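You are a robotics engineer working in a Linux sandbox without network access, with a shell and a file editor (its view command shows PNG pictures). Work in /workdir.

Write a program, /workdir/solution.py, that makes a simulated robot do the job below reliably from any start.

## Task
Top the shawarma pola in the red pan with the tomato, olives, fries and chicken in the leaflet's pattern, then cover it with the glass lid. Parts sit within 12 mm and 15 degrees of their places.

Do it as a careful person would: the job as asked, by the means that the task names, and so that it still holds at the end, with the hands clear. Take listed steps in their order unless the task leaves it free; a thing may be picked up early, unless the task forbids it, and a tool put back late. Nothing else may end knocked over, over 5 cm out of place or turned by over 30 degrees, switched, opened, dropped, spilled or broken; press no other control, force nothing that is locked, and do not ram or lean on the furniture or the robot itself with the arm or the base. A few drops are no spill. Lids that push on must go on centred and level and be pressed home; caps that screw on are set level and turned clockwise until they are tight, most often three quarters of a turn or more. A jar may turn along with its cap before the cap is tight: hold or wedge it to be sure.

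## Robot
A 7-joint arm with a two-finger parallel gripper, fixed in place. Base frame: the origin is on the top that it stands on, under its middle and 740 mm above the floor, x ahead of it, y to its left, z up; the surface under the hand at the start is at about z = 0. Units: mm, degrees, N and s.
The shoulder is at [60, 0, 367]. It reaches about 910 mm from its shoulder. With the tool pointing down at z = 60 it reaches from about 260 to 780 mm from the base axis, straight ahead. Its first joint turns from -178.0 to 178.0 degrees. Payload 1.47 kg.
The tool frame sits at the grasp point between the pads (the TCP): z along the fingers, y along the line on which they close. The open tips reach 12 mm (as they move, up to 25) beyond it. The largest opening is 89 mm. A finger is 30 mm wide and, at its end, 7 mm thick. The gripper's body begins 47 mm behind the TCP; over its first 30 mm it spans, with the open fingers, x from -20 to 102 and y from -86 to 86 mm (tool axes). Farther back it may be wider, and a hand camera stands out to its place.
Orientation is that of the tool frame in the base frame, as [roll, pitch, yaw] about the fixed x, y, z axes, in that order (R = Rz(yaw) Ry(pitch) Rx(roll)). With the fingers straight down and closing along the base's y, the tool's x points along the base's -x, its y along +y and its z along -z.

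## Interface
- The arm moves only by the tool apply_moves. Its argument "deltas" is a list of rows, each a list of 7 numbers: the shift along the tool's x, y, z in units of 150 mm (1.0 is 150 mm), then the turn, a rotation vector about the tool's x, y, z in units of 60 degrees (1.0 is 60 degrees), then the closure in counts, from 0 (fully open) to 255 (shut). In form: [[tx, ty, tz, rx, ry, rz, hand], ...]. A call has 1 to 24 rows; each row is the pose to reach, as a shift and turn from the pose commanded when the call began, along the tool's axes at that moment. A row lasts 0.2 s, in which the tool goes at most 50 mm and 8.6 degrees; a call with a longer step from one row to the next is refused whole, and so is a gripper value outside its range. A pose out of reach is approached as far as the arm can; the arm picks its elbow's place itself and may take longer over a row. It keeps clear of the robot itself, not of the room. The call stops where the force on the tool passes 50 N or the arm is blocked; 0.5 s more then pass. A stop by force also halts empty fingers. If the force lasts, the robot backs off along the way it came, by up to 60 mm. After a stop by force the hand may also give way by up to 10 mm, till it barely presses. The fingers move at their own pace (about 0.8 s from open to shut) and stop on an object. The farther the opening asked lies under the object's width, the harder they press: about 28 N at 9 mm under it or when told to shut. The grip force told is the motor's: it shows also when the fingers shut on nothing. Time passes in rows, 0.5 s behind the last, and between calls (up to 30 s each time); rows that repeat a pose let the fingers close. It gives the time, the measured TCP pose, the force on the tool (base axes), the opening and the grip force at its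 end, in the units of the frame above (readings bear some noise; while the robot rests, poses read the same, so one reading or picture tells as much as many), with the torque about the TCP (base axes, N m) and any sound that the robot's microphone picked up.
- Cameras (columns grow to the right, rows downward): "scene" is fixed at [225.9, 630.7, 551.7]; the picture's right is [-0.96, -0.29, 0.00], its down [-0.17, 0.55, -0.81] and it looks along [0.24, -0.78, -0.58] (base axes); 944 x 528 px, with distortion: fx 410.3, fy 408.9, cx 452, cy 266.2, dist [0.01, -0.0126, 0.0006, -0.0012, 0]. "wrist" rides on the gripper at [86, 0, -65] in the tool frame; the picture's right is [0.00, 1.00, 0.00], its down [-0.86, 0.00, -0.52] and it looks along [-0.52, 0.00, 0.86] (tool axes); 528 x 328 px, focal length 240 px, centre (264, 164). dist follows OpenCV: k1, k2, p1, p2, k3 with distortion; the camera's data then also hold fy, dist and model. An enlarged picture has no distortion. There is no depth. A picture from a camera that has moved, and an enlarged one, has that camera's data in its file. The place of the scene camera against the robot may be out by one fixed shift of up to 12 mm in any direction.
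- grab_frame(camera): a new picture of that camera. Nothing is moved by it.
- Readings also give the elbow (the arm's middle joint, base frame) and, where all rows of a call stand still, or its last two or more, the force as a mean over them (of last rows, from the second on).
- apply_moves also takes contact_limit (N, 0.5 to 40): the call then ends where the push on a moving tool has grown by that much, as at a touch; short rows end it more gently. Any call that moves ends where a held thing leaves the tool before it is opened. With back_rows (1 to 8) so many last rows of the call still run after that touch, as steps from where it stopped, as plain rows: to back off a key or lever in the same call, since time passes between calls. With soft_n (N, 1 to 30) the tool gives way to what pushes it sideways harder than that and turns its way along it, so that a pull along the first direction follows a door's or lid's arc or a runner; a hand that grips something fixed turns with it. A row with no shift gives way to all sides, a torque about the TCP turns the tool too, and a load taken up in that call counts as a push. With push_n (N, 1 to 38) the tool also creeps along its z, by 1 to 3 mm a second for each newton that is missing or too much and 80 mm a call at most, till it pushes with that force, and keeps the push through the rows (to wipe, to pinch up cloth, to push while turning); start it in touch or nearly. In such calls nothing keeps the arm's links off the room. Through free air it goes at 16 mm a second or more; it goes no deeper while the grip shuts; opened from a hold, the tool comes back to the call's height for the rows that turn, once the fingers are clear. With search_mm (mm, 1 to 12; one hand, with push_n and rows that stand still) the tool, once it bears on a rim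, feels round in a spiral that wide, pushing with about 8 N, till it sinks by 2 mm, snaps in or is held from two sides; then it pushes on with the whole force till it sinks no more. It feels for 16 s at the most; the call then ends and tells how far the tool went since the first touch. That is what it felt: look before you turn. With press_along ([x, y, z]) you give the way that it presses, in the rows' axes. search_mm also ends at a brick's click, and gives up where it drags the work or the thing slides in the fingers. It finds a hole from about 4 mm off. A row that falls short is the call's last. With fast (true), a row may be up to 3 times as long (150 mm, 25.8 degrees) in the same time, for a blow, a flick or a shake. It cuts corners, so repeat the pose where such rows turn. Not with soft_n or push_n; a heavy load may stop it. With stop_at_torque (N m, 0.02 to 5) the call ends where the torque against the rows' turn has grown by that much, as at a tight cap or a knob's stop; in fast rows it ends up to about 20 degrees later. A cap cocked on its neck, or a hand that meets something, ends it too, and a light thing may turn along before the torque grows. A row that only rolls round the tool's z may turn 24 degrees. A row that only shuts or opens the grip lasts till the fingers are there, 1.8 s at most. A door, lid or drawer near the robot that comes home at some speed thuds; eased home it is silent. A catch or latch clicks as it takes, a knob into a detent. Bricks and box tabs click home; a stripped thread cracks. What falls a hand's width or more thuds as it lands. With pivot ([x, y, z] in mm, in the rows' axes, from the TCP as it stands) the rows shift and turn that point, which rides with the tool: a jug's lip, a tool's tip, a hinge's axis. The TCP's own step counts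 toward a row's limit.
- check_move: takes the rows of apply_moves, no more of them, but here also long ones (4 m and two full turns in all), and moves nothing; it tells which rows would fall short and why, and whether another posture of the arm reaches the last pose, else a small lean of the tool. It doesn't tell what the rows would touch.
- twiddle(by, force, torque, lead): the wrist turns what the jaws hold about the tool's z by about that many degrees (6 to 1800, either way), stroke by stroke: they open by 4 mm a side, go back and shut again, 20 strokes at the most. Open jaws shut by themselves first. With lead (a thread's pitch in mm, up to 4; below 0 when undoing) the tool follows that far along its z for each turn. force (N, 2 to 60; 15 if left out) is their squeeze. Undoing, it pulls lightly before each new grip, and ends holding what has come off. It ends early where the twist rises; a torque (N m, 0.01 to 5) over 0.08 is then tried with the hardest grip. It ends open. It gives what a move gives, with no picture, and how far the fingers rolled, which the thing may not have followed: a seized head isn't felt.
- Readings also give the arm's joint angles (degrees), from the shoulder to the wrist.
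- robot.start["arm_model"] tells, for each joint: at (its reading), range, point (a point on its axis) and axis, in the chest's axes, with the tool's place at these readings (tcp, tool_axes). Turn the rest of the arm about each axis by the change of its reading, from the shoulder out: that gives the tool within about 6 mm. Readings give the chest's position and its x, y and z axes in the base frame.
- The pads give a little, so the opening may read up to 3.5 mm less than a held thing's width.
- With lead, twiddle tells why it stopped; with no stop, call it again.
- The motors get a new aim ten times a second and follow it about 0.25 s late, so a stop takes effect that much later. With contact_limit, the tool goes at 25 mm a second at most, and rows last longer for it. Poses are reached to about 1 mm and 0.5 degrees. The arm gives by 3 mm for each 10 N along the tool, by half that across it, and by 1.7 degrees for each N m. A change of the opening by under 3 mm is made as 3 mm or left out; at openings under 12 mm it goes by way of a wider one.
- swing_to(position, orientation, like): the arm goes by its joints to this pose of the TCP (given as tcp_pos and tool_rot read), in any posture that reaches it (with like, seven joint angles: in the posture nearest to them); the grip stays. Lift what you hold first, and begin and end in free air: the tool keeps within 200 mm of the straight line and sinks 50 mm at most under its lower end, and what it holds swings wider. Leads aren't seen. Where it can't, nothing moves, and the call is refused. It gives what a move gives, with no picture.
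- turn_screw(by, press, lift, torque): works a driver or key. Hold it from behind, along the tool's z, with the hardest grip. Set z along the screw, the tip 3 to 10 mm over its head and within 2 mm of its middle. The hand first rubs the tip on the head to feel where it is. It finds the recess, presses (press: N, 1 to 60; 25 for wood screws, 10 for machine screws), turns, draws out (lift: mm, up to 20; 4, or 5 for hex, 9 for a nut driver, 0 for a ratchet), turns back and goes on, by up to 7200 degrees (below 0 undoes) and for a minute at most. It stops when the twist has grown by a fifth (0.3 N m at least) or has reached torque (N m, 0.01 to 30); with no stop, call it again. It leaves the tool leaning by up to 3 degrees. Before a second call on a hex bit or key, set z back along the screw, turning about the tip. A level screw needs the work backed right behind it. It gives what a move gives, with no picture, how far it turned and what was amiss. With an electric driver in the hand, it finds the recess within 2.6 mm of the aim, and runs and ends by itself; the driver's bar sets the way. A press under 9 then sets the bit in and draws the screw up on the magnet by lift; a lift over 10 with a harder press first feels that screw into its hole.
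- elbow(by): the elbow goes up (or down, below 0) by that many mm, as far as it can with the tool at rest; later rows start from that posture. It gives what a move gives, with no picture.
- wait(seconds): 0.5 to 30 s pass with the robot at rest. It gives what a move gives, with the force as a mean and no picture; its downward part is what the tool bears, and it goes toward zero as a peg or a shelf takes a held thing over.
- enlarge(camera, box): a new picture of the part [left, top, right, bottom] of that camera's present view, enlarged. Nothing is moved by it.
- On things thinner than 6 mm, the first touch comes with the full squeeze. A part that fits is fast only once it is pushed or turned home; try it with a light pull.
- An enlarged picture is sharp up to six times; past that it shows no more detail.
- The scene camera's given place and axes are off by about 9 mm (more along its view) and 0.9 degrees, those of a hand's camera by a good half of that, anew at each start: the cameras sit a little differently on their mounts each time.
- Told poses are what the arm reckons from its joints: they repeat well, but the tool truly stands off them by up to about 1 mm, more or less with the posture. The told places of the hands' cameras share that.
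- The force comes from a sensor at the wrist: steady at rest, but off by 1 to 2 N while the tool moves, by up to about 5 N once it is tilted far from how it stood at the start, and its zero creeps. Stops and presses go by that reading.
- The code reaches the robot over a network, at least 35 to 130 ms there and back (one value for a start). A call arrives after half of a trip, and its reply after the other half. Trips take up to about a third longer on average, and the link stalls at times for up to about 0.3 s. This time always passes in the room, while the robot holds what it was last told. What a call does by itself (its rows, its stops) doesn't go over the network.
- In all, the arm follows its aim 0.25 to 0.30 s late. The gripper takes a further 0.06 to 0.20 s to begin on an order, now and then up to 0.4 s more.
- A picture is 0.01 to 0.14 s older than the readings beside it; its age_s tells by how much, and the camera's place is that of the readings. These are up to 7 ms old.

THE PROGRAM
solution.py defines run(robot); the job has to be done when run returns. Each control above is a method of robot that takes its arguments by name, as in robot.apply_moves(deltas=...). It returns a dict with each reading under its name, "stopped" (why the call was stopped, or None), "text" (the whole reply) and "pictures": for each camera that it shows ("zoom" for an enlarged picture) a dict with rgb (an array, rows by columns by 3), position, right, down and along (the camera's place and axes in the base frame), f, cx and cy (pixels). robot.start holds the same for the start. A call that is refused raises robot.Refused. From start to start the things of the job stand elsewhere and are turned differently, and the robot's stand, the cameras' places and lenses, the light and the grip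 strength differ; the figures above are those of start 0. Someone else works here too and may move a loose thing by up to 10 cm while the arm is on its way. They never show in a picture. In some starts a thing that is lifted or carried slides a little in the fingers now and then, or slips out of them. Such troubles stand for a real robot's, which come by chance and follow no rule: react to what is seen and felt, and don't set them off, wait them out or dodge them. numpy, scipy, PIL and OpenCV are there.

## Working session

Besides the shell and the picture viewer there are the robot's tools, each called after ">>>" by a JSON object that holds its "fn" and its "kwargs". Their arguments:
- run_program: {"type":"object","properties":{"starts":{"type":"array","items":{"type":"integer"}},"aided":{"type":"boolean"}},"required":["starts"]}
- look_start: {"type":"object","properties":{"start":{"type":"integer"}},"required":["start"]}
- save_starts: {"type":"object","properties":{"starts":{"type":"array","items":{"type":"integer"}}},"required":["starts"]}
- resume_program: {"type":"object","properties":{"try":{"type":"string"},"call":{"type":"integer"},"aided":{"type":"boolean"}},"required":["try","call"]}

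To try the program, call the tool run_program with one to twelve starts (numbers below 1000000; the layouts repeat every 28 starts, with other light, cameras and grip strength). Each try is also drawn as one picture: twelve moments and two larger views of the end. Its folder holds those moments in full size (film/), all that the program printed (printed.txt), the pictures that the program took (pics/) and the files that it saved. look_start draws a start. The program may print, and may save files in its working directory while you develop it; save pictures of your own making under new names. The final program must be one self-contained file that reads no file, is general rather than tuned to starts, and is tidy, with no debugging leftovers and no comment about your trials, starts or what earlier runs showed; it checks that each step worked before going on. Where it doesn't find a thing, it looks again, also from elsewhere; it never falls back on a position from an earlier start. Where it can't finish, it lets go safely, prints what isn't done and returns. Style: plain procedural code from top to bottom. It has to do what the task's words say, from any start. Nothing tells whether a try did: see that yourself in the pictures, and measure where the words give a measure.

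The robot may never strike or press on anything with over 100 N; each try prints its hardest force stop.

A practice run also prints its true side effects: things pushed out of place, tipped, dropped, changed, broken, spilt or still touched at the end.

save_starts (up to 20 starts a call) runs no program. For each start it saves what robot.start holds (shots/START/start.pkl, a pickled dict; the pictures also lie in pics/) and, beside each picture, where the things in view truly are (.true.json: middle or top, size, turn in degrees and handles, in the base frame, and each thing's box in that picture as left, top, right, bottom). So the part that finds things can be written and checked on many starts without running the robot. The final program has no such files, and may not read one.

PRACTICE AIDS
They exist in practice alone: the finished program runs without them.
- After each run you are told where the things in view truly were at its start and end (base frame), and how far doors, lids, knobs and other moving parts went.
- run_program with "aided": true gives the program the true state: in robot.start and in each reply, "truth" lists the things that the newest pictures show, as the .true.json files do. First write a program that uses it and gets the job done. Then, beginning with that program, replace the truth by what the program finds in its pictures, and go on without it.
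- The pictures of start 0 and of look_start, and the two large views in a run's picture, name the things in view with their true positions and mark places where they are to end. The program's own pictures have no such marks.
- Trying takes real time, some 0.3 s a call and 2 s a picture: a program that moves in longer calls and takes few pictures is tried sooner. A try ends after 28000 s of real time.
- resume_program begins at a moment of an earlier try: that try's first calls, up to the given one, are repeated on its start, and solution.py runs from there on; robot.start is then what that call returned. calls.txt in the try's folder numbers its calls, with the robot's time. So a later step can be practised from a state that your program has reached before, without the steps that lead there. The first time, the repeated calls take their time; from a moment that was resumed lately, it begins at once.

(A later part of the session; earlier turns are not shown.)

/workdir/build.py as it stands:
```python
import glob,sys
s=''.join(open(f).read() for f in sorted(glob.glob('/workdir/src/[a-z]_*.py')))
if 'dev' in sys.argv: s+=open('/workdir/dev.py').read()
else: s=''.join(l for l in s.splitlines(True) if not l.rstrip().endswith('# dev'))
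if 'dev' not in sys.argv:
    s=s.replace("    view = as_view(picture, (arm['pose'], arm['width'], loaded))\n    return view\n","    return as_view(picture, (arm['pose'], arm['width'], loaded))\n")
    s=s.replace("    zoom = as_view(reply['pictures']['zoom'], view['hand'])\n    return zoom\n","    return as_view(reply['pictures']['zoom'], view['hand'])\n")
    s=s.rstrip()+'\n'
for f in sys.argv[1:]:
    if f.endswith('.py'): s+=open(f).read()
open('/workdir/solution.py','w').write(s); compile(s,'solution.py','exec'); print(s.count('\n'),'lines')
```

```bash
cd /workdir && python3 build.py && awk 'length>120{print FILENAME": "FNR": "length}' solution.py; grep -nE "dev|DEV|note\(|open\(|pickle|truth|start [0-9]|trial|earlier" solution.py; python3 -m pyflakes solution.py 2>&1 | head; python3 - <<'EOF'
import ast,re
s=open('/workdir/solution.py').read(); t=ast.parse(s)
names=[n.name for n in t.body if isinstance(n,ast.FunctionDef)]
for n in t.body:
    if isinstance(n,ast.Assign):
        for x in ast.walk(n.targets[0]):
            if isinstance(x,ast.Name): names.append(x.id)
print([n for n in names if len(re.findall(r'\b'+n+r'\b',s))<2])
# unused locals
for f in t.body:
    if isinstance(f,ast.FunctionDef):
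        st={x.id for x in ast.walk(f) if isinstance(x,ast.Name) and isinstance(x.ctx,ast.Store)}
        ld={x.id for x in ast.walk(f) if isinstance(x,ast.Name) and isinstance(x.ctx,ast.Load)}
        if st-ld-{'_'}: print(f.name,st-ld-{'_'})
EOF
diff final_v2.py solution.py | head -400
```

```text
1504 lines
852:        earlier = (place - unlike['origin']) / length(place - unlike['origin'])
853:        costs += 3 * np.maximum(32 - np.degrees(np.arccos(np.clip(rays @ earlier, -1, 1))), 0)
892:        trial, aside = turned.copy(), axes[:, 0] if kind == 'fry' else tools[:, :, 0]
893:        trial[:, :3] = piece['middle'] + offset * aside - tools[:, :, 2] * (tip_length(width) - 8)
894:        corners = placed(trial, points)
897:        trial[:, :3] -= tools[:, :, 2] * rise[:, None]
898:        poses.append(trial)
python3.13: No module named pyflakes
['run']
4a5
> The lid's pose is told in the same way, by the top of its knob and the axis that runs down from there.
17c18,19
< SEAT_Z = 59  # the lid's foot when it sits in the pan's rim
---
> PARKED_Z, SEATED_Z, CARRIED_Z = 70, 119, 144  # the top of the knob, with the lid on the mat, on the pan and over it
> KNOB_LEVELS = np.arange(63, 134)  # where that top can be while the lid rests on anything
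89a92,103
> def as_pose(position, axes, yaw):
>     """The pose that has these tool axes, with its yaw counted on from about this one."""
>     lean = unit(bearing(axes[:, 2])) * np.degrees(np.arccos(np.clip(-axes[2, 2], -1, 1)))
>     turned = -bearing(axes[:, 0] @ tool_axes(pose((0, 0, 0), 0, lean)))
>     return pose(position, yaw + wrap(turned - yaw), lean)
> 
> 
> def placed(poses, points):
>     """Points of the tool frame as they stand in the base frame at each of these poses."""
>     return poses[:, None, :3] + points @ tool_axes(poses).transpose(0, 2, 1)
> 
> 
160c174
<     """Note the hand's pose, with its yaw counted on from about this one, and the state of arm and fingers."""
---
>     """Note the hand's pose and the state of arm and fingers."""
162,164c176
<     lean = unit(bearing(axes[:, 2])) * np.degrees(np.arccos(np.clip(-axes[2, 2], -1, 1)))
<     turned = -bearing(axes[:, 0] @ tool_axes(pose((0, 0, 0), 0, lean)))
<     arm.update(pose=pose(reply['tcp_pos'], yaw + wrap(turned - yaw), lean), joints=reply['joint angles'],
---
>     arm.update(pose=as_pose(reply['tcp_pos'], axes, yaw), joints=reply['joint angles'],
235c247
<     where = raised(where, passing_height() + (0 if world['lid'] is None else world['lid'][2] - MAT_Z))
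---
>     where = raised(where, passing_height() + (0 if world['lid'] is None else world['lid'][2] - PARKED_Z))
556,569c568,600
< def knob_shape():
<     """Points on the lid's knob, about the middle of its top."""
<     return np.vstack([circle(KNOB_WIDTH / 2 - 2, 0), circle(KNOB_WIDTH / 2, -2), circle(KNOB_WIDTH / 2, -KNOB_HEIGHT)])
< 
< 
< def spot_knob(view, near, reach):
<     """How well the knob shows within reach of where its top should be, and its place."""
<     plan = flatten(view, near, reach + KNOB_WIDTH / 2, 0.5, z=near[2])
<     return match(plan, votes(plan, coloured(plan, 'knob')), knob_shape(), near)[1:]
< 
< 
< def find_lid(view, near, reach, step):
<     """The middle of the lid's foot, near a place on its level: a knob amid glass within a metal rim."""
<     plan = flatten(view, near, reach + KNOB_WIDTH, step, z=near[2] + LID_HEIGHT)
---
> def knob_shape(lid):
>     """Points on the knob of a lid in this pose, about the middle of its top."""
>     rings = [circle(KNOB_WIDTH / 2 - 2, 0), circle(KNOB_WIDTH / 2, 2), circle(KNOB_WIDTH / 2, KNOB_HEIGHT)]
>     return np.vstack(rings) @ tool_axes(lid).T
> 
> 
> def spot_knob(view, lid, reach):
>     """How well the knob shows within reach of where it should be, and the place of its top."""
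>     plan = flatten(view, lid, reach + KNOB_WIDTH / 2, 0.5, z=lid[2])
>     return match(plan, votes(plan, coloured(plan, 'knob')), knob_shape(lid), lid[:3])[1:]
> 
> 
> def rim_evidence(view, lids):
>     """For each pose of the lid, how plainly a light grey ring shows where its metal rim would be."""
>     evidence, seen = 0, True
>     for radius, weight in ((109, -0.5), (117, 0.5), (122, 0.5), (130, -0.5)):
>         ring = colours(view, placed(lids, circle(radius, LID_HEIGHT - 8)))
>         grey, light = 1.6 - 4 * ring['saturation'], np.log(ring['rgb'].max(-1) + 4) - world['white'][1] + 1.2
>         evidence, seen = evidence + weight * grey.clip(0, 1) * light.clip(0, 1.2), seen & ring['seen']
>     return (evidence * seen).mean(1)
> 
> 
> def fit_rim(views, tops, spacing):
>     """How plainly the rim shows and the lid's pose, for the best lean about the best of these tops of its knob."""
>     lids = np.array([pose(top, 0, lean) for top in tops for lean in lattice((-24, 24), (-24, 24), spacing=spacing)])
>     lying = np.isin(lids[:, 2], (PARKED_Z, SEATED_Z)) & (length(lids[:, 4:]) == 0)
>     evidence = np.mean([rim_evidence(view, lids) for view in views], 0) + 0.06 * lying
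>     return evidence.max(), lids[evidence.argmax()]
> 
> 
> def find_lid(view, near, reach, step, levels):
>     """The pose of the lid near a place, with its top on one of these levels: a dark knob within a metal rim."""
>     plan = flatten(view, near, reach + KNOB_WIDTH, step, z=near[2])
573c604
<     best, found = 0.25, None
---
>     best, found = 0.2, None
576,583c607,611
<         _, share, top = match(plan, votes(plan, patch), knob_shape(), plan['points'][patch].mean(0))
<         glass = colours(view, circle(85, near[2] + 8, top[:2])[None])
<         rim = colours(view, np.array([circle(radius, near[2] + 8, top[:2]) for radius in range(113, 126, 3)]))
<         in_sight = rim['seen'].all(0)
<         if min(in_sight.sum(), glass['seen'].sum()) > 8 and outside(world['mat'], top) < 20:
<             share *= np.mean(rim['saturation'].min(0)[in_sight] < 0.3) ** 2
<             if share > best and np.mean(glass['hue'][glass['seen']] > 55) > 0.45:
<                 best, found = share, top - [0, 0, LID_HEIGHT]
---
>         _, share, top = match(plan, votes(plan, patch), knob_shape(near), plan['points'][patch].mean(0))
>         if share > 0.15 and outside(world['mat'], top) < 20:
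>             evidence, lid = fit_rim([view], [at_height(view, top, level) for level in levels], 4)
>             if evidence > best:
>                 best, found = evidence, lid
586a615,624
> def measure_lid(views, sightings):
>     """The lid's pose from its knob in a steep and a slanted view and its rim in both, or None if they disagree."""
>     steep, slanted = (at_height(view, lid[:3], KNOB_LEVELS[:, None]) for view, lid in zip(views, sightings))
>     tops = ((2 * steep + slanted) / 3)[length(steep - slanted) < 8]
>     if not len(tops):
>         return None
>     evidence, lid = fit_rim(views, tops, 2)
>     return lid if evidence > 0.25 else None
> 
> 
608,609c646,647
<         lid = world['lid']
<         solids.append(np.vstack([circle(PAN_RADIUS + 4, lid[2] + z, lid[:2]) for z in (0, 14)]))
---
>         rim = np.vstack([circle(PAN_RADIUS + 4, LID_HEIGHT - up) for up in (0, 14)])
>         solids.append(placed(world['lid'][None], rim)[0])
737,741d774
< def placed(poses, points):
<     """Points of the tool frame as they stand in the base frame at each of these poses."""
<     return poses[:, None, :3] + points @ tool_axes(poses).transpose(0, 2, 1)
< 
< 
752,754c785,786
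<         lid = world['lid']
<         blocks += [block(lid, 0, (radius, radius), lid[2] + top, radius)
<                    for radius, top in ((PAN_RADIUS + 1, 16), (100, 34), (KNOB_WIDTH / 2, LID_HEIGHT))]
---
>         blocks += [block(world['lid'], 0, (radius, radius), world['lid'][2] - under, radius)
>                    for radius, under in ((PAN_RADIUS + 1, 44), (100, 26), (KNOB_WIDTH / 2, 0))]
997c1029
<     lids = [find_lid(view, np.append(world['mat']['middle'], MAT_Z), 450, 2) for view in wide]
---
>     lids = [find_lid(view, pose((*world['mat']['middle'], PARKED_Z)), 450, 2, [PARKED_Z]) for view in wide]
1335c1367
<     """Look at the lid from two angles and return the middle of its foot, or None."""
---
>     """Look at the lid from two angles, starting where it was last, and return its pose, or None."""
1337,1339c1369,1374
<     guesses = [] if world['lid'] is None else [world['lid']]
<     guesses += [np.array([x + ahead, y + aside, MAT_Z]) for ahead in (320, 220) for aside in (0, 90, -90)]
<     for guess in guesses + [np.array([x, y, SEAT_Z])]:
---
>     guesses = [pose((x + ahead, y + aside, level)) for aside in (0, 90, -90)
>                for ahead, level in ((320, PARKED_Z), (220, 95), (120, 105), (0, SEATED_Z))]
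>     if world['lid'] is not None:
>         guesses = [world['lid']] + sorted(guesses, key=lambda guess: length(guess[:2] - world['lid'][:2]))
>     set_opening(WIDE_OPEN)
>     for guess in guesses:
1342,1357c1377,1383
<         first = look_from(viewpoint(guess + [0, 0, LID_HEIGHT], 220))
<         foot = None if first is None else find_lid(first, guess, 150, 1)
<         second = None if foot is None else look_from(viewpoint(foot + [0, 0, LID_HEIGHT], 190, first))
<         again = None if second is None else find_lid(second, foot, 60, 0.7)
<         if again is None:
<             continue
<         fit = fit_pan([first], world['pan'], 0.5) if pan_moved(first) else None
<         if fit is not None:
<             world['pan'] = fit[6:]
<         levels = np.arange(0, RIM_Z + 10)[:, None] + LID_HEIGHT
<         steep, slanted = (at_height(view, spot + [0, 0, LID_HEIGHT], levels)
<                           for view, spot in ((first, foot), (second, again)))
<         gaps = length(steep - slanted)
<         best = min(range(len(levels)), key=lambda level: gaps[level] - 4 * (level in (MAT_Z, SEAT_Z)))
<         if gaps[best] < 8:
<             return (2 * steep[best] + slanted[best]) / 3 - [0, 0, LID_HEIGHT]
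---
>         steep = look_from(viewpoint(guess[:3], 220))
>         first = None if steep is None else find_lid(steep, guess, 150, 1, KNOB_LEVELS[::7])
>         slanted = None if first is None else look_from(viewpoint(first[:3], 190, steep))
>         second = None if slanted is None else find_lid(slanted, first, 60, 0.7, KNOB_LEVELS[::7])
>         lid = None if second is None else measure_lid([steep, slanted], [first, second])
>         if lid is not None:
>             return lid
1361,1364c1387,1427
< def knob_pose(foot, yaw, lean):
<     """The pose that holds the knob of a lid with its foot here."""
<     where = pose(foot + [0, 0, LID_HEIGHT - KNOB_HEIGHT / 2], yaw, unit(yaw) * lean)
<     return backed(where, tip_length(KNOB_WIDTH) - 9)
---
> def knob_pose(lid, yaw, lean):
>     """The pose that holds the knob of a lid, with this yaw and lean of the hand against the lid's axis."""
>     axes = (tool_axes(lid) * [1, -1, -1]) @ tool_axes(pose((0, 0, 0), yaw, unit(yaw) * lean))
>     return backed(as_pose(backed(lid, -KNOB_HEIGHT / 2)[:3], axes, yaw), tip_length(KNOB_WIDTH) - 9)
> 
> 
> def lid_way(goal, hold):
>     """The poses that hold the lid where it is, level above that, above a goal and at the goal."""
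>     lid = world['lid']
>     return [knob_pose(stage, *hold) for stage in (lid, pose((*lid[:2], CARRIED_Z)), raised(goal, CARRIED_Z), goal)]
> 
> 
> def take_lid(goal):
>     """Grip the lid's knob in a way that lets the lid reach a goal; returns the yaw and lean of that hold."""
>     for lean in (40, 48, 55, 25, 10):
>         hold = bearing(world['lid'][:2] - SHOULDER), lean
>         way = lid_way(goal, hold)
>         if reachable(route(arm['pose'], hover(way[0])) + way):
>             break
>     else:
>         raise Unfinished('the lid is out of reach')
>     set_opening(KNOB_WIDTH + 24)
>     if travel(hover(way[0])) and lower(way[0]) < 4:
>         grip(KNOB_WIDTH - 12)
>     return hold
> 
> 
> def carry_lid(goal, hold):
>     """Bring the held lid over a goal; returns the pose in which to set it down."""
>     grasp, lifted, above, drop = lid_way(goal, hold)
>     arrived = follow(path([lifted, above], 15, 3)) and arm['holding']
>     place = world['lid'][:2] + arm['pose'][:2] - lifted[:2]
>     world['lid'] = pose((*place, goal[2] if arrived else SEATED_Z))
>     if not arrived:
>         return grasp
>     share, knob = spot_knob(snap(), pose((*place, CARRIED_Z)), 15)
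>     # The fingers centre the knob between them, so it can only have slid along them.
>     slid = (knob[:2] - place) @ unit(hold[0])
>     if share > 0.3 and abs(slid) > 3:
>         drop[:2] -= slid * unit(hold[0])
>     return drop
1368,1371c1431,1435
<     """Ease the held lid down at a pose; returns how far above it the lid came to rest."""
<     above = max(arm['pose'][2], drop[2] + 15)
<     follow(path([raised(arm['pose'], above), raised(drop, above)], 15))
<     follow(path([drop - [0, 0, 15, 0, 0, 0]], 2), contact_limit=6)
---
>     """Ease the lid down at a pose, if it is still held; returns how far above that pose the hand is."""
>     if arm['holding']:
>         above = max(arm['pose'][2], drop[2] + 15)
>         follow(path([raised(arm['pose'], above), raised(drop, above)], 15))
>         follow(path([drop - [0, 0, 15, 0, 0, 0]], 2), contact_limit=6)
1387,1415d1450
< def carry_lid():
<     """Take the lid by its knob and set it on the pan, keeping track of where it is; true if it is felt to seat."""
<     foot, seat = world['lid'], np.append(world['pan'], SEAT_Z)
<     yaw = bearing(foot[:2] - SHOULDER)
<     for lean in (40, 48, 55):
<         grasp, drop = knob_pose(foot, yaw, lean), knob_pose(seat, yaw, lean)
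<         level = drop[2] + 25
<         if reachable(route(arm['pose'], hover(grasp)) + [grasp, raised(grasp, level), raised(drop, level), drop]):
<             break
<     else:
<         raise Unfinished('the lid is out of reach')
<     set_opening(KNOB_WIDTH + 24)
<     if not travel(hover(grasp)) or lower(grasp) > 4:
<         return False
<     grip(KNOB_WIDTH - 12)
<     if not arm['holding']:
<         return False
<     arrived = follow(path([raised(arm['pose'], level), raised(drop, level)], 15))
<     world['lid'] = np.append(foot[:2] + arm['pose'][:2] - grasp[:2], SEAT_Z if arrived else foot[2])
<     if not arm['holding']:
<         return False
<     share, knob = spot_knob(snap(), world['lid'] + [0, 0, level - drop[2] + LID_HEIGHT], 15)
<     # The fingers centre the knob between them, so it can only have slid along them.
<     slid = (knob[:2] - world['lid'][:2]) @ unit(yaw)
<     if share > 0.3 and abs(slid) > 3:
<         drop[:2] -= slid * unit(yaw)
<     return seat_lid(drop if arrived else grasp)
< 
< 
1417,1422c1452,1456
<     """Put the lid on the pan, and again if it does not sit in the middle."""
<     seated = False
<     for _ in range(6):
<         set_opening(WIDE_OPEN)
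<         foot = locate_lid()
<         if foot is None:
---
>     """Put the lid on the pan. If it does not sit well there, park it and inspect the pan before the next try."""
>     parking, felt = None, False
>     for tries in range(9):
>         lid = locate_lid()
>         if lid is None:
1424,1425c1458,1459
<         world['lid'] = foot
<         if length(foot[:2] - world['pan']) < (4.5 if seated else 2.5) and foot[2] > RIM_Z - 15:
---
>         askew = max(abs(lid[2] - SEATED_Z), length(lid[4:]))
>         if length(lid[:2] - world['pan']) < 6 and askew < (4 if felt else 1):
1427c1461,1470
<         seated = carry_lid()
---
>         world['lid'], on_mat = lid, lid[2] < PARKED_Z + 8
>         if on_mat:
>             parking = lid
>             top_pola()
>         seat, may_park = pose((*world['pan'], SEATED_Z)), parking is not None and tries < 5
>         seating = on_mat or not may_park
>         hold = take_lid(seat if seating else parking)
>         felt = seating and arm['holding'] and seat_lid(carry_lid(seat, hold))
>         if may_park and arm['holding'] and not felt:
>             land_lid(carry_lid(parking, hold))
1429a1473
>         world['inspected'] = False
```

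```bash
cd /workdir && cp solution.py final_v3.py && cp -r src tmp/src_v8 && md5sum final_v3.py
```

```text
cd608cc97c25304e3656affab756581b  final_v3.py
```

>>> {"fn": "run_program", "kwargs": {"starts": [194,197,200,201,203,204,206,208,209,210,211,212], "aided": false}}

```text
start 194: the program ran to its end; ended at 567 s after 451 calls; force stops 0; side effects: none; picture: runs/038_start194/film.png
truly, at the start (base frame, mm): red nonstick pan middle [553.0, -45.0, 38.0], turned -180.0 degrees; glass lid middle [874.0, -60.0, 40.0], turned -90.0 degrees; french fry middle [305.0, -218.0, 15.0], turned 102.0 degrees; chicken piece middle [368.0, 85.0, 18.0], turned -108.0 degrees; olive ring middle [397.0, 31.0, 15.0], turned -60.0 degrees; french fry middle [223.0, -180.0, 16.0], turned -175.0 degrees; chicken piece middle [273.0, -43.0, 18.0], turned 165.0 degrees; olive ring middle [393.0, -40.0, 15.0], turned -55.0 degrees; french fry middle [328.0, -138.0, 16.0], turned -179.0 degrees; chicken piece middle [223.0, -60.0, 18.0], turned -2.0 degrees; olive ring middle [318.0, 87.0, 15.0], turned -163.0 degrees; french fry middle [223.0, -138.0, 16.0], turned -177.0 degrees; chicken piece middle [348.0, 11.0, 18.0], turned 168.0 degrees; olive ring middle [230.0, 64.0, 15.0], turned 80.0 degrees; french fry middle [328.0, -96.0, 16.0], turned -176.0 degrees; chicken piece middle [273.0, 11.0, 18.0], turned -178.0 degrees
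truly, at the end (base frame, mm): red nonstick pan middle [553.0, -45.0, 38.0], turned 180.0 degrees; glass lid middle [553.0, -45.0, 89.0], turned -90.0 degrees; french fry middle [553.0, 24.0, 36.0], turned 91.0 degrees; chicken piece middle [596.0, -121.0, 38.0], turned 30.0 degrees; olive ring middle [577.0, -87.0, 35.0], turned -75.0 degrees; french fry middle [492.0, -80.0, 36.0], turned -149.0 degrees; chicken piece middle [596.0, 32.0, 38.0], turned 150.0 degrees; olive ring middle [601.0, -45.0, 35.0], turned -56.0 degrees; french fry middle [610.0, -77.0, 36.0], turned 150.0 degrees; chicken piece middle [509.0, 33.0, 38.0], turned -150.0 degrees; olive ring middle [577.0, -1.0, 35.0], turned -163.0 degrees; french fry middle [494.0, -10.0, 36.0], turned 150.0 degrees; chicken piece middle [640.0, -44.0, 38.0], turned 90.0 degrees; olive ring middle [529.0, -88.0, 35.0], turned 82.0 degrees; french fry middle [610.0, -11.0, 36.0], turned -150.0 degrees; chicken piece middle [509.0, -120.0, 38.0], turned -30.0 degrees
The pola is topped and covered.

start 197: the program ran to its end; ended at 699 s after 568 calls; force stops 0; side effects: none; picture: runs/038_start197/film.png
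truly, at the start (base frame, mm): red nonstick pan middle [553.0, -45.0, 38.0], turned -180.0 degrees; glass lid middle [843.0, -65.0, 40.0], turned 180.0 degrees; french fry middle [357.0, -207.0, 16.0], turned -152.0 degrees; chicken piece middle [393.0, -73.0, 18.0], turned 14.0 degrees; olive ring middle [349.0, -41.0, 15.0], turned 1.0 degrees; french fry middle [223.0, -180.0, 16.0], turned -175.0 degrees; chicken piece middle [288.0, -27.0, 18.0], turned -5.0 degrees; olive ring middle [397.0, 22.0, 15.0], turned -58.0 degrees; french fry middle [328.0, -138.0, 16.0], turned -179.0 degrees; chicken piece middle [214.0, -42.0, 18.0], turned 62.0 degrees; olive ring middle [273.0, 73.0, 15.0], turned 169.0 degrees; french fry middle [223.0, -138.0, 16.0], turned -177.0 degrees; chicken piece middle [394.0, -30.0, 18.0], turned -172.0 degrees; olive ring middle [264.0, 116.0, 15.0], turned -60.0 degrees; french fry middle [328.0, -96.0, 16.0], turned -176.0 degrees; chicken piece middle [322.0, 60.0, 18.0], turned -110.0 degrees
truly, at the end (base frame, mm): red nonstick pan middle [553.0, -45.0, 38.0], turned 180.0 degrees; glass lid middle [552.0, -46.0, 89.0], turned -180.0 degrees; french fry middle [553.0, 23.0, 36.0], turned -90.0 degrees; chicken piece middle [597.0, 30.0, 38.0], turned 151.0 degrees; olive ring middle [578.0, -89.0, 35.0], turned 0.0 degrees; french fry middle [493.0, -12.0, 36.0], turned 150.0 degrees; chicken piece middle [464.0, -46.0, 38.0], turned -89.0 degrees; olive ring middle [602.0, -45.0, 35.0], turned -59.0 degrees; french fry middle [611.0, -79.0, 36.0], turned 150.0 degrees; chicken piece middle [507.0, 30.0, 38.0], turned -151.0 degrees; olive ring middle [528.0, -88.0, 35.0], turned 165.0 degrees; french fry middle [493.0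, -81.0, 36.0], turned -150.0 degrees; chicken piece middle [643.0, -45.0, 38.0], turned 89.0 degrees; olive ring middle [528.0, -2.0, 35.0], turned -60.0 degrees; french fry middle [612.0, -12.0, 36.0], turned -150.0 degrees; chicken piece middle [596.0, -123.0, 38.0], turned 30.0 degrees
The pola is topped and covered.

start 200: the program ran to its end; ended at 618 s after 507 calls; force stops 0; side effects: none; picture: runs/038_start200/film.png
truly, at the start (base frame, mm): red nonstick pan middle [553.0, -45.0, 38.0], turned -180.0 degrees; glass lid middle [898.0, -85.0, 40.0], turned -4.0 degrees; french fry middle [294.0, -362.0, 6.0], turned 172.0 degrees; chicken piece middle [393.0, -75.0, 18.0], turned -1.0 degrees; olive ring middle [389.0, 139.0, 9.0], turned -178.0 degrees; french fry middle [223.0, -180.0, 16.0], turned -175.0 degrees; chicken piece middle [273.0, -43.0, 18.0], turned 165.0 degrees; olive ring middle [402.0, -14.0, 15.0], turned 64.0 degrees; french fry middle [328.0, -138.0, 16.0], turned -179.0 degrees; chicken piece middle [198.0, -43.0, 18.0], turned 176.0 degrees; olive ring middle [334.0, 89.0, 15.0], turned -10.0 degrees; french fry middle [223.0, -138.0, 16.0], turned -177.0 degrees; chicken piece middle [379.0, 30.0, 18.0], turned -168.0 degrees; olive ring middle [263.0, 82.0, 15.0], turned 0.0 degrees; french fry middle [332.0, -41.0, 16.0], turned 48.0 degrees; chicken piece middle [273.0, 11.0, 18.0], turned -178.0 degrees
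truly, at the end (base frame, mm): red nonstick pan middle [553.0, -45.0, 38.0], turned -180.0 degrees; glass lid middle [553.0, -45.0, 89.0], turned -4.0 degrees; french fry middle [492.0, -80.0, 36.0], turned -150.0 degrees; chicken piece middle [641.0, -44.0, 38.0], turned 90.0 degrees; olive ring middle [575.0, -88.0, 35.0], turned 136.0 degrees; french fry middle [492.0, -10.0, 36.0], turned 150.0 degrees; chicken piece middle [598.0, 31.0, 38.0], turned 150.0 degrees; olive ring middle [601.0, -45.0, 35.0], turned 62.0 degrees; french fry middle [611.0, -11.0, 36.0], turned -150.0 degrees; chicken piece middle [464.0, -43.0, 38.0], turned -90.0 degrees; olive ring middle [527.0, -87.0, 35.0], turned -11.0 degrees; french fry middle [553.0, -113.0, 36.0], turned 90.0 degrees; chicken piece middle [597.0, -120.0, 38.0], turned 30.0 degrees; olive ring middle [577.0, -2.0, 35.0], turned 0.0 degrees; french fry middle [611.0, -79.0, 36.0], turned -30.0 degrees; chicken piece middle [509.0, -121.0, 38.0], turned -30.0 degrees
The pola is topped and covered.

start 201: the program ran to its end; ended at 663 s after 479 calls; force stops 0; side effects: none; picture: runs/038_start201/film.png
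truly, at the start (base frame, mm): red nonstick pan middle [553.0, -45.0, 38.0], turned -180.0 degrees; glass lid middle [843.0, -65.0, 40.0], turned 180.0 degrees; french fry middle [289.0, -306.0, 6.0], turned 100.0 degrees; chicken piece middle [348.0, -43.0, 18.0], turned -180.0 degrees; olive ring middle [322.0, 134.0, 9.0], turned 0.0 degrees; french fry middle [249.0, -189.0, 16.0], turned -149.0 degrees; chicken piece middle [273.0, -43.0, 18.0], turned 165.0 degrees; olive ring middle [392.0, -46.0, 15.0], turned -98.0 degrees; french fry middle [328.0, -138.0, 16.0], turned -179.0 degrees; chicken piece middle [198.0, -43.0, 18.0], turned 176.0 degrees; olive ring middle [313.0, 70.0, 15.0], turned 0.0 degrees; french fry middle [223.0, -138.0, 16.0], turned -177.0 degrees; chicken piece middle [348.0, 11.0, 18.0], turned 168.0 degrees; olive ring middle [216.0, 120.0, 15.0], turned 168.0 degrees; french fry middle [328.0, -96.0, 16.0], turned -176.0 degrees; chicken piece middle [273.0, 11.0, 18.0], turned -178.0 degrees
truly, at the end (base frame, mm): red nonstick pan middle [553.0, -45.0, 38.0], turned -180.0 degrees; glass lid middle [553.0, -45.0, 89.0], turned -180.0 degrees; french fry middle [492.0, -79.0, 36.0], turned -151.0 degrees; chicken piece middle [640.0, -46.0, 38.0], turned 90.0 degrees; olive ring middle [528.0, -88.0, 35.0], turned -74.0 degrees; french fry middle [553.0, -114.0, 36.0], turned -90.0 degrees; chicken piece middle [597.0, 31.0, 38.0], turned 150.0 degrees; olive ring middle [601.0, -45.0, 35.0], turned -99.0 degrees; french fry middle [611.0, -78.0, 36.0], turned 150.0 degrees; chicken piece middle [509.0, 32.0, 38.0], turned -149.0 degrees; olive ring middle [577.0, -88.0, 35.0], turned -1.0 degrees; french fry middle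 [493.0, -11.0, 36.0], turned 150.0 degrees; olive ring middle [528.0, -2.0, 35.0], turned 166.0 degrees; french fry middle [610.0, -11.0, 36.0], turned -150.0 degrees; chicken piece middle [508.0, -120.0, 38.0], turned -30.0 degrees; olive ring middle [577.0, -3.0, 35.0], turned 0.0 degrees
The pola is topped and covered.

start 203: the program ran to its end; ended at 607 s after 487 calls; force stops 0; side effects: none; picture: runs/038_start203/film.png
truly, at the start (base frame, mm): red nonstick pan middle [553.0, -45.0, 38.0], turned -180.0 degrees; glass lid middle [851.0, -93.0, 40.0], turned -176.0 degrees; french fry middle [264.0, -284.0, 6.0], turned 180.0 degrees; chicken piece middle [397.0, 5.0, 18.0], turned 86.0 degrees; olive ring middle [400.0, 119.0, 15.0], turned -164.0 degrees; french fry middle [223.0, -180.0, 16.0], turned -175.0 degrees; chicken piece middle [273.0, -43.0, 18.0], turned 165.0 degrees; olive ring middle [354.0, -57.0, 15.0], turned 28.0 degrees; french fry middle [314.0, -140.0, 16.0], turned -22.0 degrees; chicken piece middle [198.0, -43.0, 18.0], turned 176.0 degrees; olive ring middle [313.0, 70.0, 15.0], turned 0.0 degrees; french fry middle [232.0, -129.0, 16.0], turned -172.0 degrees; chicken piece middle [348.0, 11.0, 18.0], turned 168.0 degrees; olive ring middle [207.0, 120.0, 15.0], turned 137.0 degrees; french fry middle [328.0, -96.0, 16.0], turned -176.0 degrees; chicken piece middle [273.0, 11.0, 18.0], turned -178.0 degrees
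truly, at the end (base frame, mm): red nonstick pan middle [553.0, -45.0, 38.0], turned -180.0 degrees; glass lid middle [553.0, -44.0, 89.0], turned -176.0 degrees; french fry middle [494.0, -10.0, 36.0], turned 150.0 degrees; chicken piece middle [642.0, -46.0, 38.0], turned 90.0 degrees; olive ring middle [528.0, -87.0, 35.0], turned -165.0 degrees; french fry middle [553.0, 23.0, 36.0], turned -90.0 degrees; chicken piece middle [597.0, 31.0, 38.0], turned 150.0 degrees; olive ring middle [602.0, -43.0, 35.0], turned 28.0 degrees; french fry middle [612.0, -78.0, 36.0], turned -30.0 degrees; chicken piece middle [509.0, 33.0, 38.0], turned -150.0 degrees; olive ring middle [578.0, -87.0, 35.0], turned 1.0 degrees; french fry middle [553.0, -112.0, 36.0], turned -90.0 degrees; chicken piece middle [597.0, -120.0, 38.0], turned 30.0 degrees; olive ring middle [527.0, -1.0, 35.0], turned 135.0 degrees; french fry middle [611.0, -11.0, 36.0], turned -150.0 degrees; chicken piece middle [510.0, -121.0, 38.0], turned -30.0 degrees
The pola is topped and covered.

start 204: the program ran to its end; ended at 612 s after 452 calls; force stops 0; side effects: none; picture: runs/038_start204/film.png
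truly, at the start (base frame, mm): red nonstick pan middle [553.0, -45.0, 38.0], turned -180.0 degrees; glass lid middle [843.0, -65.0, 40.0], turned -180.0 degrees; french fry middle [309.0, -277.0, 6.0], turned -162.0 degrees; chicken piece middle [372.0, -35.0, 18.0], turned -152.0 degrees; olive ring middle [403.0, 84.0, 15.0], turned -51.0 degrees; french fry middle [223.0, -180.0, 16.0], turned -175.0 degrees; chicken piece middle [294.0, -46.0, 18.0], turned -128.0 degrees; olive ring middle [347.0, 139.0, 9.0], turned -178.0 degrees; french fry middle [307.0, -154.0, 16.0], turned 95.0 degrees; chicken piece middle [220.0, -50.0, 18.0], turned 134.0 degrees; olive ring middle [313.0, 70.0, 15.0], turned 0.0 degrees; french fry middle [223.0, -138.0, 16.0], turned -177.0 degrees; chicken piece middle [371.0, 35.0, 18.0], turned 70.0 degrees; olive ring middle [263.0, 82.0, 15.0], turned 0.0 degrees; french fry middle [328.0, -96.0, 16.0], turned -176.0 degrees; chicken piece middle [273.0, 11.0, 18.0], turned -178.0 degrees
truly, at the end (base frame, mm): red nonstick pan middle [553.0, -45.0, 38.0], turned 180.0 degrees; glass lid middle [554.0, -45.0, 89.0], turned -179.0 degrees; french fry middle [493.0, -10.0, 36.0], turned 150.0 degrees; chicken piece middle [642.0, -44.0, 38.0], turned 90.0 degrees; olive ring middle [578.0, -88.0, 35.0], turned -46.0 degrees; french fry middle [493.0, -80.0, 36.0], turned -150.0 degrees; chicken piece middle [597.0, 32.0, 38.0], turned 150.0 degrees; olive ring middle [529.0, -88.0, 35.0], turned -106.0 degrees; french fry middle [613.0, -80.0, 36.0], turned 150.0 degrees; chicken piece middle [510.0, 33.0, 38.0], turned -150.0 degrees; olive ring middle [602.0, -44.0, 35.0], turned 0.0 degrees; french fry middle [553.0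, -114.0, 36.0], turned 90.0 degrees; olive ring middle [578.0, -3.0, 35.0], turned 0.0 degrees; french fry middle [613.0, -11.0, 36.0], turned -150.0 degrees; chicken piece middle [509.0, -121.0, 38.0], turned -30.0 degrees; olive ring middle [528.0, 0.0, 35.0], turned 86.0 degrees
The pola is topped and covered.

start 206: the program ran to its end; ended at 573 s after 454 calls; force stops 0; side effects: none; picture: runs/038_start206/film.png
truly, at the start (base frame, mm): red nonstick pan middle [553.0, -45.0, 38.0], turned -180.0 degrees; glass lid middle [873.0, 27.0, 40.0], turned 79.0 degrees; french fry middle [306.0, -199.0, 16.0], turned -112.0 degrees; chicken piece middle [373.0, 122.0, 18.0], turned -75.0 degrees; olive ring middle [341.0, 30.0, 15.0], turned -117.0 degrees; french fry middle [223.0, -180.0, 16.0], turned -175.0 degrees; chicken piece middle [273.0, -43.0, 18.0], turned 165.0 degrees; olive ring middle [328.0, 112.0, 15.0], turned -162.0 degrees; french fry middle [328.0, -138.0, 16.0], turned -179.0 degrees; chicken piece middle [220.0, -46.0, 18.0], turned 39.0 degrees; olive ring middle [316.0, -9.0, 15.0], turned -162.0 degrees; french fry middle [223.0, -138.0, 16.0], turned -177.0 degrees; chicken piece middle [396.0, 4.0, 18.0], turned -120.0 degrees; olive ring middle [266.0, 51.0, 15.0], turned 140.0 degrees; french fry middle [328.0, -96.0, 16.0], turned -176.0 degrees; chicken piece middle [273.0, 11.0, 18.0], turned -178.0 degrees
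truly, at the end (base frame, mm): red nonstick pan middle [553.0, -45.0, 38.0], turned 180.0 degrees; glass lid middle [552.0, -45.0, 89.0], turned 79.0 degrees; french fry middle [552.0, 24.0, 36.0], turned -90.0 degrees; chicken piece middle [597.0, -122.0, 38.0], turned 29.0 degrees; olive ring middle [603.0, -44.0, 35.0], turned -116.0 degrees; french fry middle [492.0, -81.0, 36.0], turned -150.0 degrees; chicken piece middle [598.0, 29.0, 38.0], turned 151.0 degrees; olive ring middle [528.0, -89.0, 35.0], turned -161.0 degrees; french fry middle [611.0, -79.0, 36.0], turned 150.0 degrees; chicken piece middle [508.0, 30.0, 38.0], turned -151.0 degrees; olive ring middle [577.0, -89.0, 35.0], turned -164.0 degrees; french fry middle [496.0, -12.0, 36.0], turned 150.0 degrees; chicken piece middle [642.0, -45.0, 38.0], turned 90.0 degrees; olive ring middle [577.0, -3.0, 35.0], turned 139.0 degrees; french fry middle [610.0, -13.0, 36.0], turned -150.0 degrees; chicken piece middle [509.0, -122.0, 38.0], turned -32.0 degrees
The pola is topped and covered.

start 208: the program ran to its end; ended at 629 s after 461 calls; force stops 0; side effects: none; picture: runs/038_start208/film.png
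truly, at the start (base frame, mm): red nonstick pan middle [553.0, -45.0, 38.0], turned -180.0 degrees; glass lid middle [907.0, -60.0, 40.0], turned 30.0 degrees; french fry middle [391.0, -117.0, 16.0], turned 111.0 degrees; chicken piece middle [348.0, -43.0, 18.0], turned -180.0 degrees; olive ring middle [402.0, 102.0, 15.0], turned -13.0 degrees; french fry middle [223.0, -180.0, 16.0], turned -175.0 degrees; chicken piece middle [273.0, -43.0, 18.0], turned 165.0 degrees; olive ring middle [392.0, -44.0, 15.0], turned -118.0 degrees; french fry middle [328.0, -138.0, 16.0], turned -179.0 degrees; chicken piece middle [198.0, -43.0, 18.0], turned 176.0 degrees; olive ring middle [301.0, 84.0, 15.0], turned 82.0 degrees; french fry middle [223.0, -138.0, 16.0], turned -177.0 degrees; chicken piece middle [338.0, 39.0, 18.0], turned -105.0 degrees; olive ring middle [250.0, 66.0, 15.0], turned -18.0 degrees; french fry middle [328.0, -96.0, 16.0], turned -176.0 degrees; chicken piece middle [273.0, 11.0, 18.0], turned -178.0 degrees
truly, at the end (base frame, mm): red nonstick pan middle [553.0, -45.0, 38.0], turned -180.0 degrees; glass lid middle [552.0, -45.0, 89.0], turned 30.0 degrees; french fry middle [611.0, -11.0, 36.0], turned -150.0 degrees; chicken piece middle [641.0, -44.0, 38.0], turned 90.0 degrees; olive ring middle [577.0, -88.0, 35.0], turned -15.0 degrees; french fry middle [492.0, -80.0, 36.0], turned -150.0 degrees; chicken piece middle [598.0, 33.0, 38.0], turned 150.0 degrees; olive ring middle [502.0, -45.0, 35.0], turned -105.0 degrees; french fry middle [553.0, 21.0, 36.0], turned -90.0 degrees; chicken piece middle [509.0, 33.0, 38.0], turned -150.0 degrees; olive ring middle [577.0, -2.0, 35.0], turned 79.0 degrees; french fry middle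 [496.0, -12.0, 36.0], turned 150.0 degrees; chicken piece middle [597.0, -122.0, 38.0], turned 30.0 degrees; olive ring middle [528.0, -88.0, 35.0], turned -17.0 degrees; french fry middle [611.0, -78.0, 36.0], turned 150.0 degrees; chicken piece middle [510.0, -122.0, 38.0], turned -30.0 degrees
The pola is topped and covered.

start 209: the program ran to its end; ended at 691 s after 558 calls; force stops 0; side effects: none; picture: runs/038_start209/film.png
truly, at the start (base frame, mm): red nonstick pan middle [557.0, -41.0, 38.0], turned 180.0 degrees; glass lid middle [876.0, -5.0, 40.0], turned -81.0 degrees; french fry middle [284.0, -210.0, 16.0], turned -86.0 degrees; chicken piece middle [222.0, 137.0, 15.0], turned 100.0 degrees; olive ring middle [417.0, 74.0, 15.0], turned 0.0 degrees; french fry middle [226.0, -176.0, 16.0], turned -175.0 degrees; chicken piece middle [316.0, -55.0, 18.0], turned 4.0 degrees; olive ring middle [292.0, 118.0, 15.0], turned 170.0 degrees; french fry middle [332.0, -134.0, 16.0], turned -179.0 degrees; chicken piece middle [202.0, -38.0, 18.0], turned 175.0 degrees; olive ring middle [324.0, 42.0, 15.0], turned 53.0 degrees; french fry middle [227.0, -134.0, 16.0], turned -177.0 degrees; chicken piece middle [378.0, -26.0, 18.0], turned 27.0 degrees; olive ring middle [267.0, 86.0, 15.0], turned 0.0 degrees; french fry middle [332.0, -92.0, 16.0], turned -176.0 degrees; chicken piece middle [277.0, 15.0, 18.0], turned -179.0 degrees
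truly, at the end (base frame, mm): red nonstick pan middle [557.0, -41.0, 38.0], turned 180.0 degrees; glass lid middle [556.0, -41.0, 89.0], turned -81.0 degrees; french fry middle [615.0, -8.0, 36.0], turned 30.0 degrees; chicken piece middle [515.0, 35.0, 38.0], turned -150.0 degrees; olive ring middle [581.0, -85.0, 35.0], turned 1.0 degrees; french fry middle [497.0, -77.0, 36.0], turned -150.0 degrees; chicken piece middle [600.0, 34.0, 38.0], turned 150.0 degrees; olive ring middle [531.0, -86.0, 35.0], turned 166.0 degrees; french fry middle [557.0, 26.0, 36.0], turned -89.0 degrees; chicken piece middle [600.0, -119.0, 38.0], turned 31.0 degrees; olive ring middle [606.0, -42.0, 35.0], turned 54.0 degrees; french fry middle [498.0, -9.0, 36.0], turned 151.0 degrees; chicken piece middle [644.0, -42.0, 38.0], turned 90.0 degrees; olive ring middle [580.0, 1.0, 35.0], turned 1.0 degrees; french fry middle [617.0, -75.0, 36.0], turned 151.0 degrees; chicken piece middle [468.0, -42.0, 38.0], turned -90.0 degrees
The pola is topped and covered.

start 210: the program ran to its end; ended at 585 s after 457 calls; force stops 0; side effects: none; picture: runs/038_start210/film.png
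truly, at the start (base frame, mm): red nonstick pan middle [553.0, -45.0, 38.0], turned -180.0 degrees; glass lid middle [895.0, 18.0, 40.0], turned 148.0 degrees; french fry middle [288.0, -367.0, 6.0], turned 42.0 degrees; chicken piece middle [365.0, -46.0, 18.0], turned 178.0 degrees; olive ring middle [395.0, 18.0, 15.0], turned 100.0 degrees; french fry middle [223.0, -180.0, 16.0], turned -175.0 degrees; chicken piece middle [273.0, -43.0, 18.0], turned 165.0 degrees; olive ring middle [379.0, 70.0, 15.0], turned -44.0 degrees; french fry middle [309.0, -156.0, 16.0], turned 53.0 degrees; chicken piece middle [198.0, -43.0, 18.0], turned 176.0 degrees; olive ring middle [313.0, 70.0, 15.0], turned 0.0 degrees; french fry middle [223.0, -138.0, 16.0], turned -177.0 degrees; chicken piece middle [348.0, 11.0, 18.0], turned 168.0 degrees; olive ring middle [265.0, 107.0, 15.0], turned -36.0 degrees; french fry middle [328.0, -96.0, 16.0], turned -176.0 degrees; chicken piece middle [273.0, 11.0, 18.0], turned -178.0 degrees
truly, at the end (base frame, mm): red nonstick pan middle [553.0, -45.0, 38.0], turned -180.0 degrees; glass lid middle [553.0, -45.0, 89.0], turned 148.0 degrees; french fry middle [495.0, -79.0, 36.0], turned 30.0 degrees; chicken piece middle [641.0, -45.0, 38.0], turned 91.0 degrees; olive ring middle [602.0, -45.0, 35.0], turned 105.0 degrees; french fry middle [495.0, -12.0, 36.0], turned 151.0 degrees; chicken piece middle [597.0, 31.0, 38.0], turned 150.0 degrees; french fry middle [612.0, -78.0, 36.0], turned -29.0 degrees; chicken piece middle [508.0, 32.0, 38.0], turned -150.0 degrees; olive ring middle [576.0, -2.0, 35.0], turned 1.0 degrees; french fry middle [554.0, -114.0, 36.0], turned 90.0 degrees; olive ring middle [530.0, -89.0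, 35.0], turned -37.0 degrees; french fry middle [611.0, -11.0, 36.0], turned -150.0 degrees; chicken piece middle [510.0, -122.0, 38.0], turned -30.0 degrees; olive ring middle [528.0, -2.0, 35.0], turned 137.0 degrees; french fry middle [552.0, 23.0, 36.0], turned 91.0 degrees
The pola is topped and covered.

start 211: the program ran to its end; ended at 690 s after 567 calls; force stops 0; side effects: none; picture: runs/038_start211/film.png
truly, at the start (base frame, mm): red nonstick pan middle [553.0, -45.0, 38.0], turned -180.0 degrees; glass lid middle [843.0, -65.0, 40.0], turned 180.0 degrees; french fry middle [294.0, -286.0, 6.0], turned 102.0 degrees; chicken piece middle [362.0, 68.0, 18.0], turned -63.0 degrees; olive ring middle [392.0, -21.0, 15.0], turned 113.0 degrees; french fry middle [223.0, -180.0, 16.0], turned -175.0 degrees; chicken piece middle [306.0, -57.0, 18.0], turned 179.0 degrees; olive ring middle [401.0, -78.0, 15.0], turned -15.0 degrees; french fry middle [328.0, -138.0, 16.0], turned -179.0 degrees; chicken piece middle [198.0, -43.0, 18.0], turned 176.0 degrees; olive ring middle [309.0, 108.0, 15.0], turned 77.0 degrees; french fry middle [223.0, -138.0, 16.0], turned -177.0 degrees; chicken piece middle [358.0, 121.0, 18.0], turned 158.0 degrees; olive ring middle [214.0, 115.0, 15.0], turned 90.0 degrees; french fry middle [328.0, -96.0, 16.0], turned -176.0 degrees; chicken piece middle [279.0, 31.0, 18.0], turned -125.0 degrees
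truly, at the end (base frame, mm): red nonstick pan middle [552.0, -45.0, 38.0], turned 180.0 degrees; glass lid middle [552.0, -45.0, 89.0], turned 180.0 degrees; french fry middle [551.0, 25.0, 36.0], turned 90.0 degrees; chicken piece middle [596.0, -122.0, 38.0], turned 30.0 degrees; olive ring middle [576.0, -88.0, 35.0], turned 112.0 degrees; french fry middle [494.0, -13.0, 36.0], turned 150.0 degrees; chicken piece middle [639.0, -45.0, 38.0], turned 90.0 degrees; olive ring middle [601.0, -45.0, 35.0], turned -14.0 degrees; french fry middle [610.0, -79.0, 36.0], turned 150.0 degrees; chicken piece middle [510.0, 33.0, 38.0], turned -149.0 degrees; olive ring middle [527.0, -86.0, 35.0], turned 75.0 degrees; french fry middle [552.0, -113.0, 36.0], turned 90.0 degrees; chicken piece middle [508.0, -122.0, 38.0], turned -34.0 degrees; olive ring middle [502.0, -47.0, 35.0], turned 90.0 degrees; french fry middle [611.0, -11.0, 36.0], turned -150.0 degrees; chicken piece middle [598.0, 31.0, 38.0], turned 151.0 degrees
The pola is topped and covered.

start 212: the program ran to its end; ended at 598 s after 434 calls; force stops 0; side effects: none; picture: runs/038_start212/film.png
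truly, at the start (base frame, mm): red nonstick pan middle [556.0, -38.0, 38.0], turned 180.0 degrees; glass lid middle [846.0, -60.0, 40.0], turned 180.0 degrees; french fry middle [219.0, -254.0, 6.0], turned 163.0 degrees; chicken piece middle [351.0, -34.0, 18.0], turned -180.0 degrees; olive ring middle [416.0, 78.0, 15.0], turned 0.0 degrees; french fry middle [225.0, -171.0, 16.0], turned -176.0 degrees; chicken piece middle [299.0, 64.0, 18.0], turned -90.0 degrees; olive ring middle [404.0, -27.0, 15.0], turned -15.0 degrees; french fry middle [330.0, -129.0, 16.0], turned -179.0 degrees; chicken piece middle [201.0, -34.0, 18.0], turned 175.0 degrees; olive ring middle [330.0, 109.0, 15.0], turned -112.0 degrees; french fry middle [225.0, -129.0, 16.0], turned -177.0 degrees; chicken piece middle [351.0, 20.0, 18.0], turned 168.0 degrees; olive ring middle [266.0, 91.0, 15.0], turned 0.0 degrees; french fry middle [330.0, -87.0, 16.0], turned -177.0 degrees; chicken piece middle [276.0, 20.0, 18.0], turned -179.0 degrees
truly, at the end (base frame, mm): red nonstick pan middle [556.0, -38.0, 38.0], turned 180.0 degrees; glass lid middle [556.0, -38.0, 89.0], turned -180.0 degrees; french fry middle [494.0, -73.0, 36.0], turned -150.0 degrees; chicken piece middle [643.0, -38.0, 38.0], turned 90.0 degrees; olive ring middle [580.0, -80.0, 35.0], turned 0.0 degrees; french fry middle [496.0, -5.0, 36.0], turned 150.0 degrees; chicken piece middle [599.0, 39.0, 38.0], turned 150.0 degrees; olive ring middle [604.0, -38.0, 35.0], turned -15.0 degrees; french fry middle [613.0, -72.0, 36.0], turned 150.0 degrees; chicken piece middle [511.0, 40.0, 38.0], turned -150.0 degrees; olive ring middle [530.0, -81.0, 35.0], turned -113.0 degrees; french fry middle [555.0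, -108.0, 36.0], turned 90.0 degrees; olive ring middle [580.0, 4.0, 35.0], turned 0.0 degrees; french fry middle [613.0, -3.0, 36.0], turned -150.0 degrees; chicken piece middle [512.0, -115.0, 38.0], turned -30.0 degrees; olive ring middle [531.0, 5.0, 35.0], turned -107.0 degrees
The pola is topped and covered.
```

```bash
cd /workdir; cat tmp/ends2.py; cat tmp/sig.py; cat tmp/ev.py; python3 tmp/sig.py 038; python3 tmp/ends2.py 038 209=557,-41 212=556,-38 211=552,-45
```

```text
"""sheet of the pan just before the lid for non-dev runs: picks the latest picture that frames the whole pola, flattened; slots drawn from the true pan place"""
import sys,glob,json,re,numpy as np,cv2
from PIL import Image,ImageDraw
sys.path.insert(0,'/workdir')
run=sys.argv[1]; pans={int(a.split('=')[0]):tuple(map(float,a.split('=')[1].split(','))) for a in sys.argv[2:]}
tiles=[]
for r in sorted(glob.glob(f'/workdir/runs/{run}_start*'),key=lambda s:int(s.split('start')[1])):
    n=int(r.split('start')[1]); pan=np.array(pans.get(n,(553,-45)))
    fs=sorted(glob.glob(r+'/pics/*_wrist.json'),key=lambda f:int(f.split('/')[-1].split('_')[0]))
    best=None
    cands=[]
    for f in fs[-14:]:
        j=json.load(open(f)); A=np.array([j['right'],j['down'],j['along']]).T; o=np.array(j['position'])
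        a=np.radians(np.arange(0,360,15)); P=np.c_[pan[0]+108*np.cos(a),pan[1]+108*np.sin(a),np.full(len(a),38)]
        s=(P-o)@A; px=s[:,:2]/s[:,2:]*j['f']+[j['cx'],j['cy']]
        ins=((px[:,0]>0)&(px[:,0]<528)&(px[:,1]>0)&(px[:,1]<300)).mean()
        cands.append((ins,f,j,A,o))
    k=len(cands)-1
    # the views taken before the lid was fetched come before the first far view
    far=[i for i,c in enumerate(cands) if c[4][0]>pan[0]+200]
    pool=cands[:far[-2] if len(far)>1 else -5][-4:]
    ins,f,j,A,o=max(pool,key=lambda c:c[0]+0.1*abs(c[3][2,2]))
    t=np.arange(-130,130.1,0.65); Y,X=np.meshgrid(pan[1]-t,pan[0]-t)
    s=(np.dstack([X,Y,np.full_like(X,40)])-o)@A; px=(s[...,:2]/s[...,2:]*j['f']+[j['cx'],j['cy']]).astype(np.float32)
    im=Image.fromarray(cv2.remap(np.array(Image.open(f[:-4]+'png').convert('RGB')),px,None,cv2.INTER_CUBIC))
    ImageDraw.Draw(im).text((4,4),f"{n} {f.split('/')[-1][:4]}",fill='yellow'); tiles.append(im)
w=tiles[0].size[0]; W=Image.new('RGB',(4*w,w*((len(tiles)+3)//4)))
for i,im in enumerate(tiles): W.paste(im,(w*(i%4),w*(i//4)))
W.save('/workdir/tmp/sheet.png')
"""compact call signature of non-dev runs: a=apply c=check g=grab z=enlarge s=swing e=elbow"""
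import sys,glob,re,collections
K={'apply_moves':'a','check_move':'c','grab_frame':'g','enlarge':'z','swing_to':'s','elbow':'e'}
def load(r):
    L=[l.split() for l in open(r+'/calls.txt') if l[0].isdigit()]
    return ''.join(K[l[3]] for l in L),[float(l[1]) for l in L]
if __name__=='__main__':
  for r in sorted(glob.glob(f'runs/{sys.argv[1]}_start*'),key=lambda s:int(s.split('start')[1])):
    s,t=load(r)
    # split at each zoom; print what follows the zoom up to the next one
    parts=[(m.start(),m.group()) for m in re.finditer(r'z[^z]*',s)]
    norm=lambda p:re.sub('c+','c',p)
    ok=[i for i,p in parts if re.match(r'zca{4,6}ca{1,2}gaaac?',norm(p))]
    odd=[(round(t[i]),norm(p)) for i,p in parts if i not in ok and re.match(r'zca{3,}',norm(p))]
    print(r[-3:],'zooms',len(parts),'plain transfers',len(ok),'other moves',odd)
"""pictures around events of non-dev runs: ev.py run start:time ... -> row per event: view before, zoom before, next 3 pictures"""
import sys,glob; sys.path.insert(0,'tmp')
from sig import load
from PIL import Image,ImageDraw
rows=[]
for a in sys.argv[2:]:
    n,t0=a.split(':'); r=f'runs/{sys.argv[1]}_start{n}'; s,t=load(r)
    calls=[i for i,c in enumerate(s) if c in 'gz']
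    fs=[f for f in sorted(glob.glob(r+'/pics/*.png'),key=lambda f:int(f.split('/')[-1].split('_')[0])) if not f.split('/')[-1].startswith('000')]
    assert len(fs)==len(calls),(len(fs),len(calls))
    k=min((j for j,i in enumerate(calls) if s[i]=='z'),key=lambda j:abs(t[calls[j]]-float(t0)))
    row=[]
    for j in range(k-1,k+4):
        im=Image.open(fs[j]).convert('RGB').resize((352,219)); ImageDraw.Draw(im).text((3,3),f'{n} t={t[calls[j]]:.0f} {fs[j].split("/")[-1]}',fill='yellow'); row.append(im)
    rows.append(row)
W=Image.new('RGB',(352*5,219*len(rows)))
for y,row in enumerate(rows):
    for x,im in enumerate(row): W.paste(im,(352*x,219*y))
W.save('tmp/sheet.png')
194 zooms 41 plain transfers 19 other moves []
197 zooms 51 plain transfers 20 other moves [(98, 'zcaaaacagcag'), (467, 'zcaaacagcag'), (598, 'zcaaaaaaaacag')]
200 zooms 41 plain transfers 19 other moves [(484, 'zcaaaacaaaaascagcag')]
201 zooms 47 plain transfers 19 other moves [(206, 'zcaaaaaascag')]
203 zooms 44 plain transfers 19 other moves [(279, 'zcaaaaacag')]
204 zooms 42 plain transfers 19 other moves [(313, 'zcaaaaaascag')]
206 zooms 42 plain transfers 19 other moves []
208 zooms 45 plain transfers 19 other moves [(57, 'zcaaaacacagcag')]
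209 zooms 44 plain transfers 19 other moves [(100, 'zcaaaaacag'), (170, 'zcaaaacagcag'), (238, 'zcaaaaascagcag'), (472, 'zcaaaacaaaaascagcag')]
210 zooms 42 plain transfers 19 other moves [(32, 'zcaaaacagcag')]
211 zooms 47 plain transfers 24 other moves [(144, 'zcaaaaaascag'), (261, 'zcaaascagcag')]
212 zooms 40 plain transfers 19 other moves []
```

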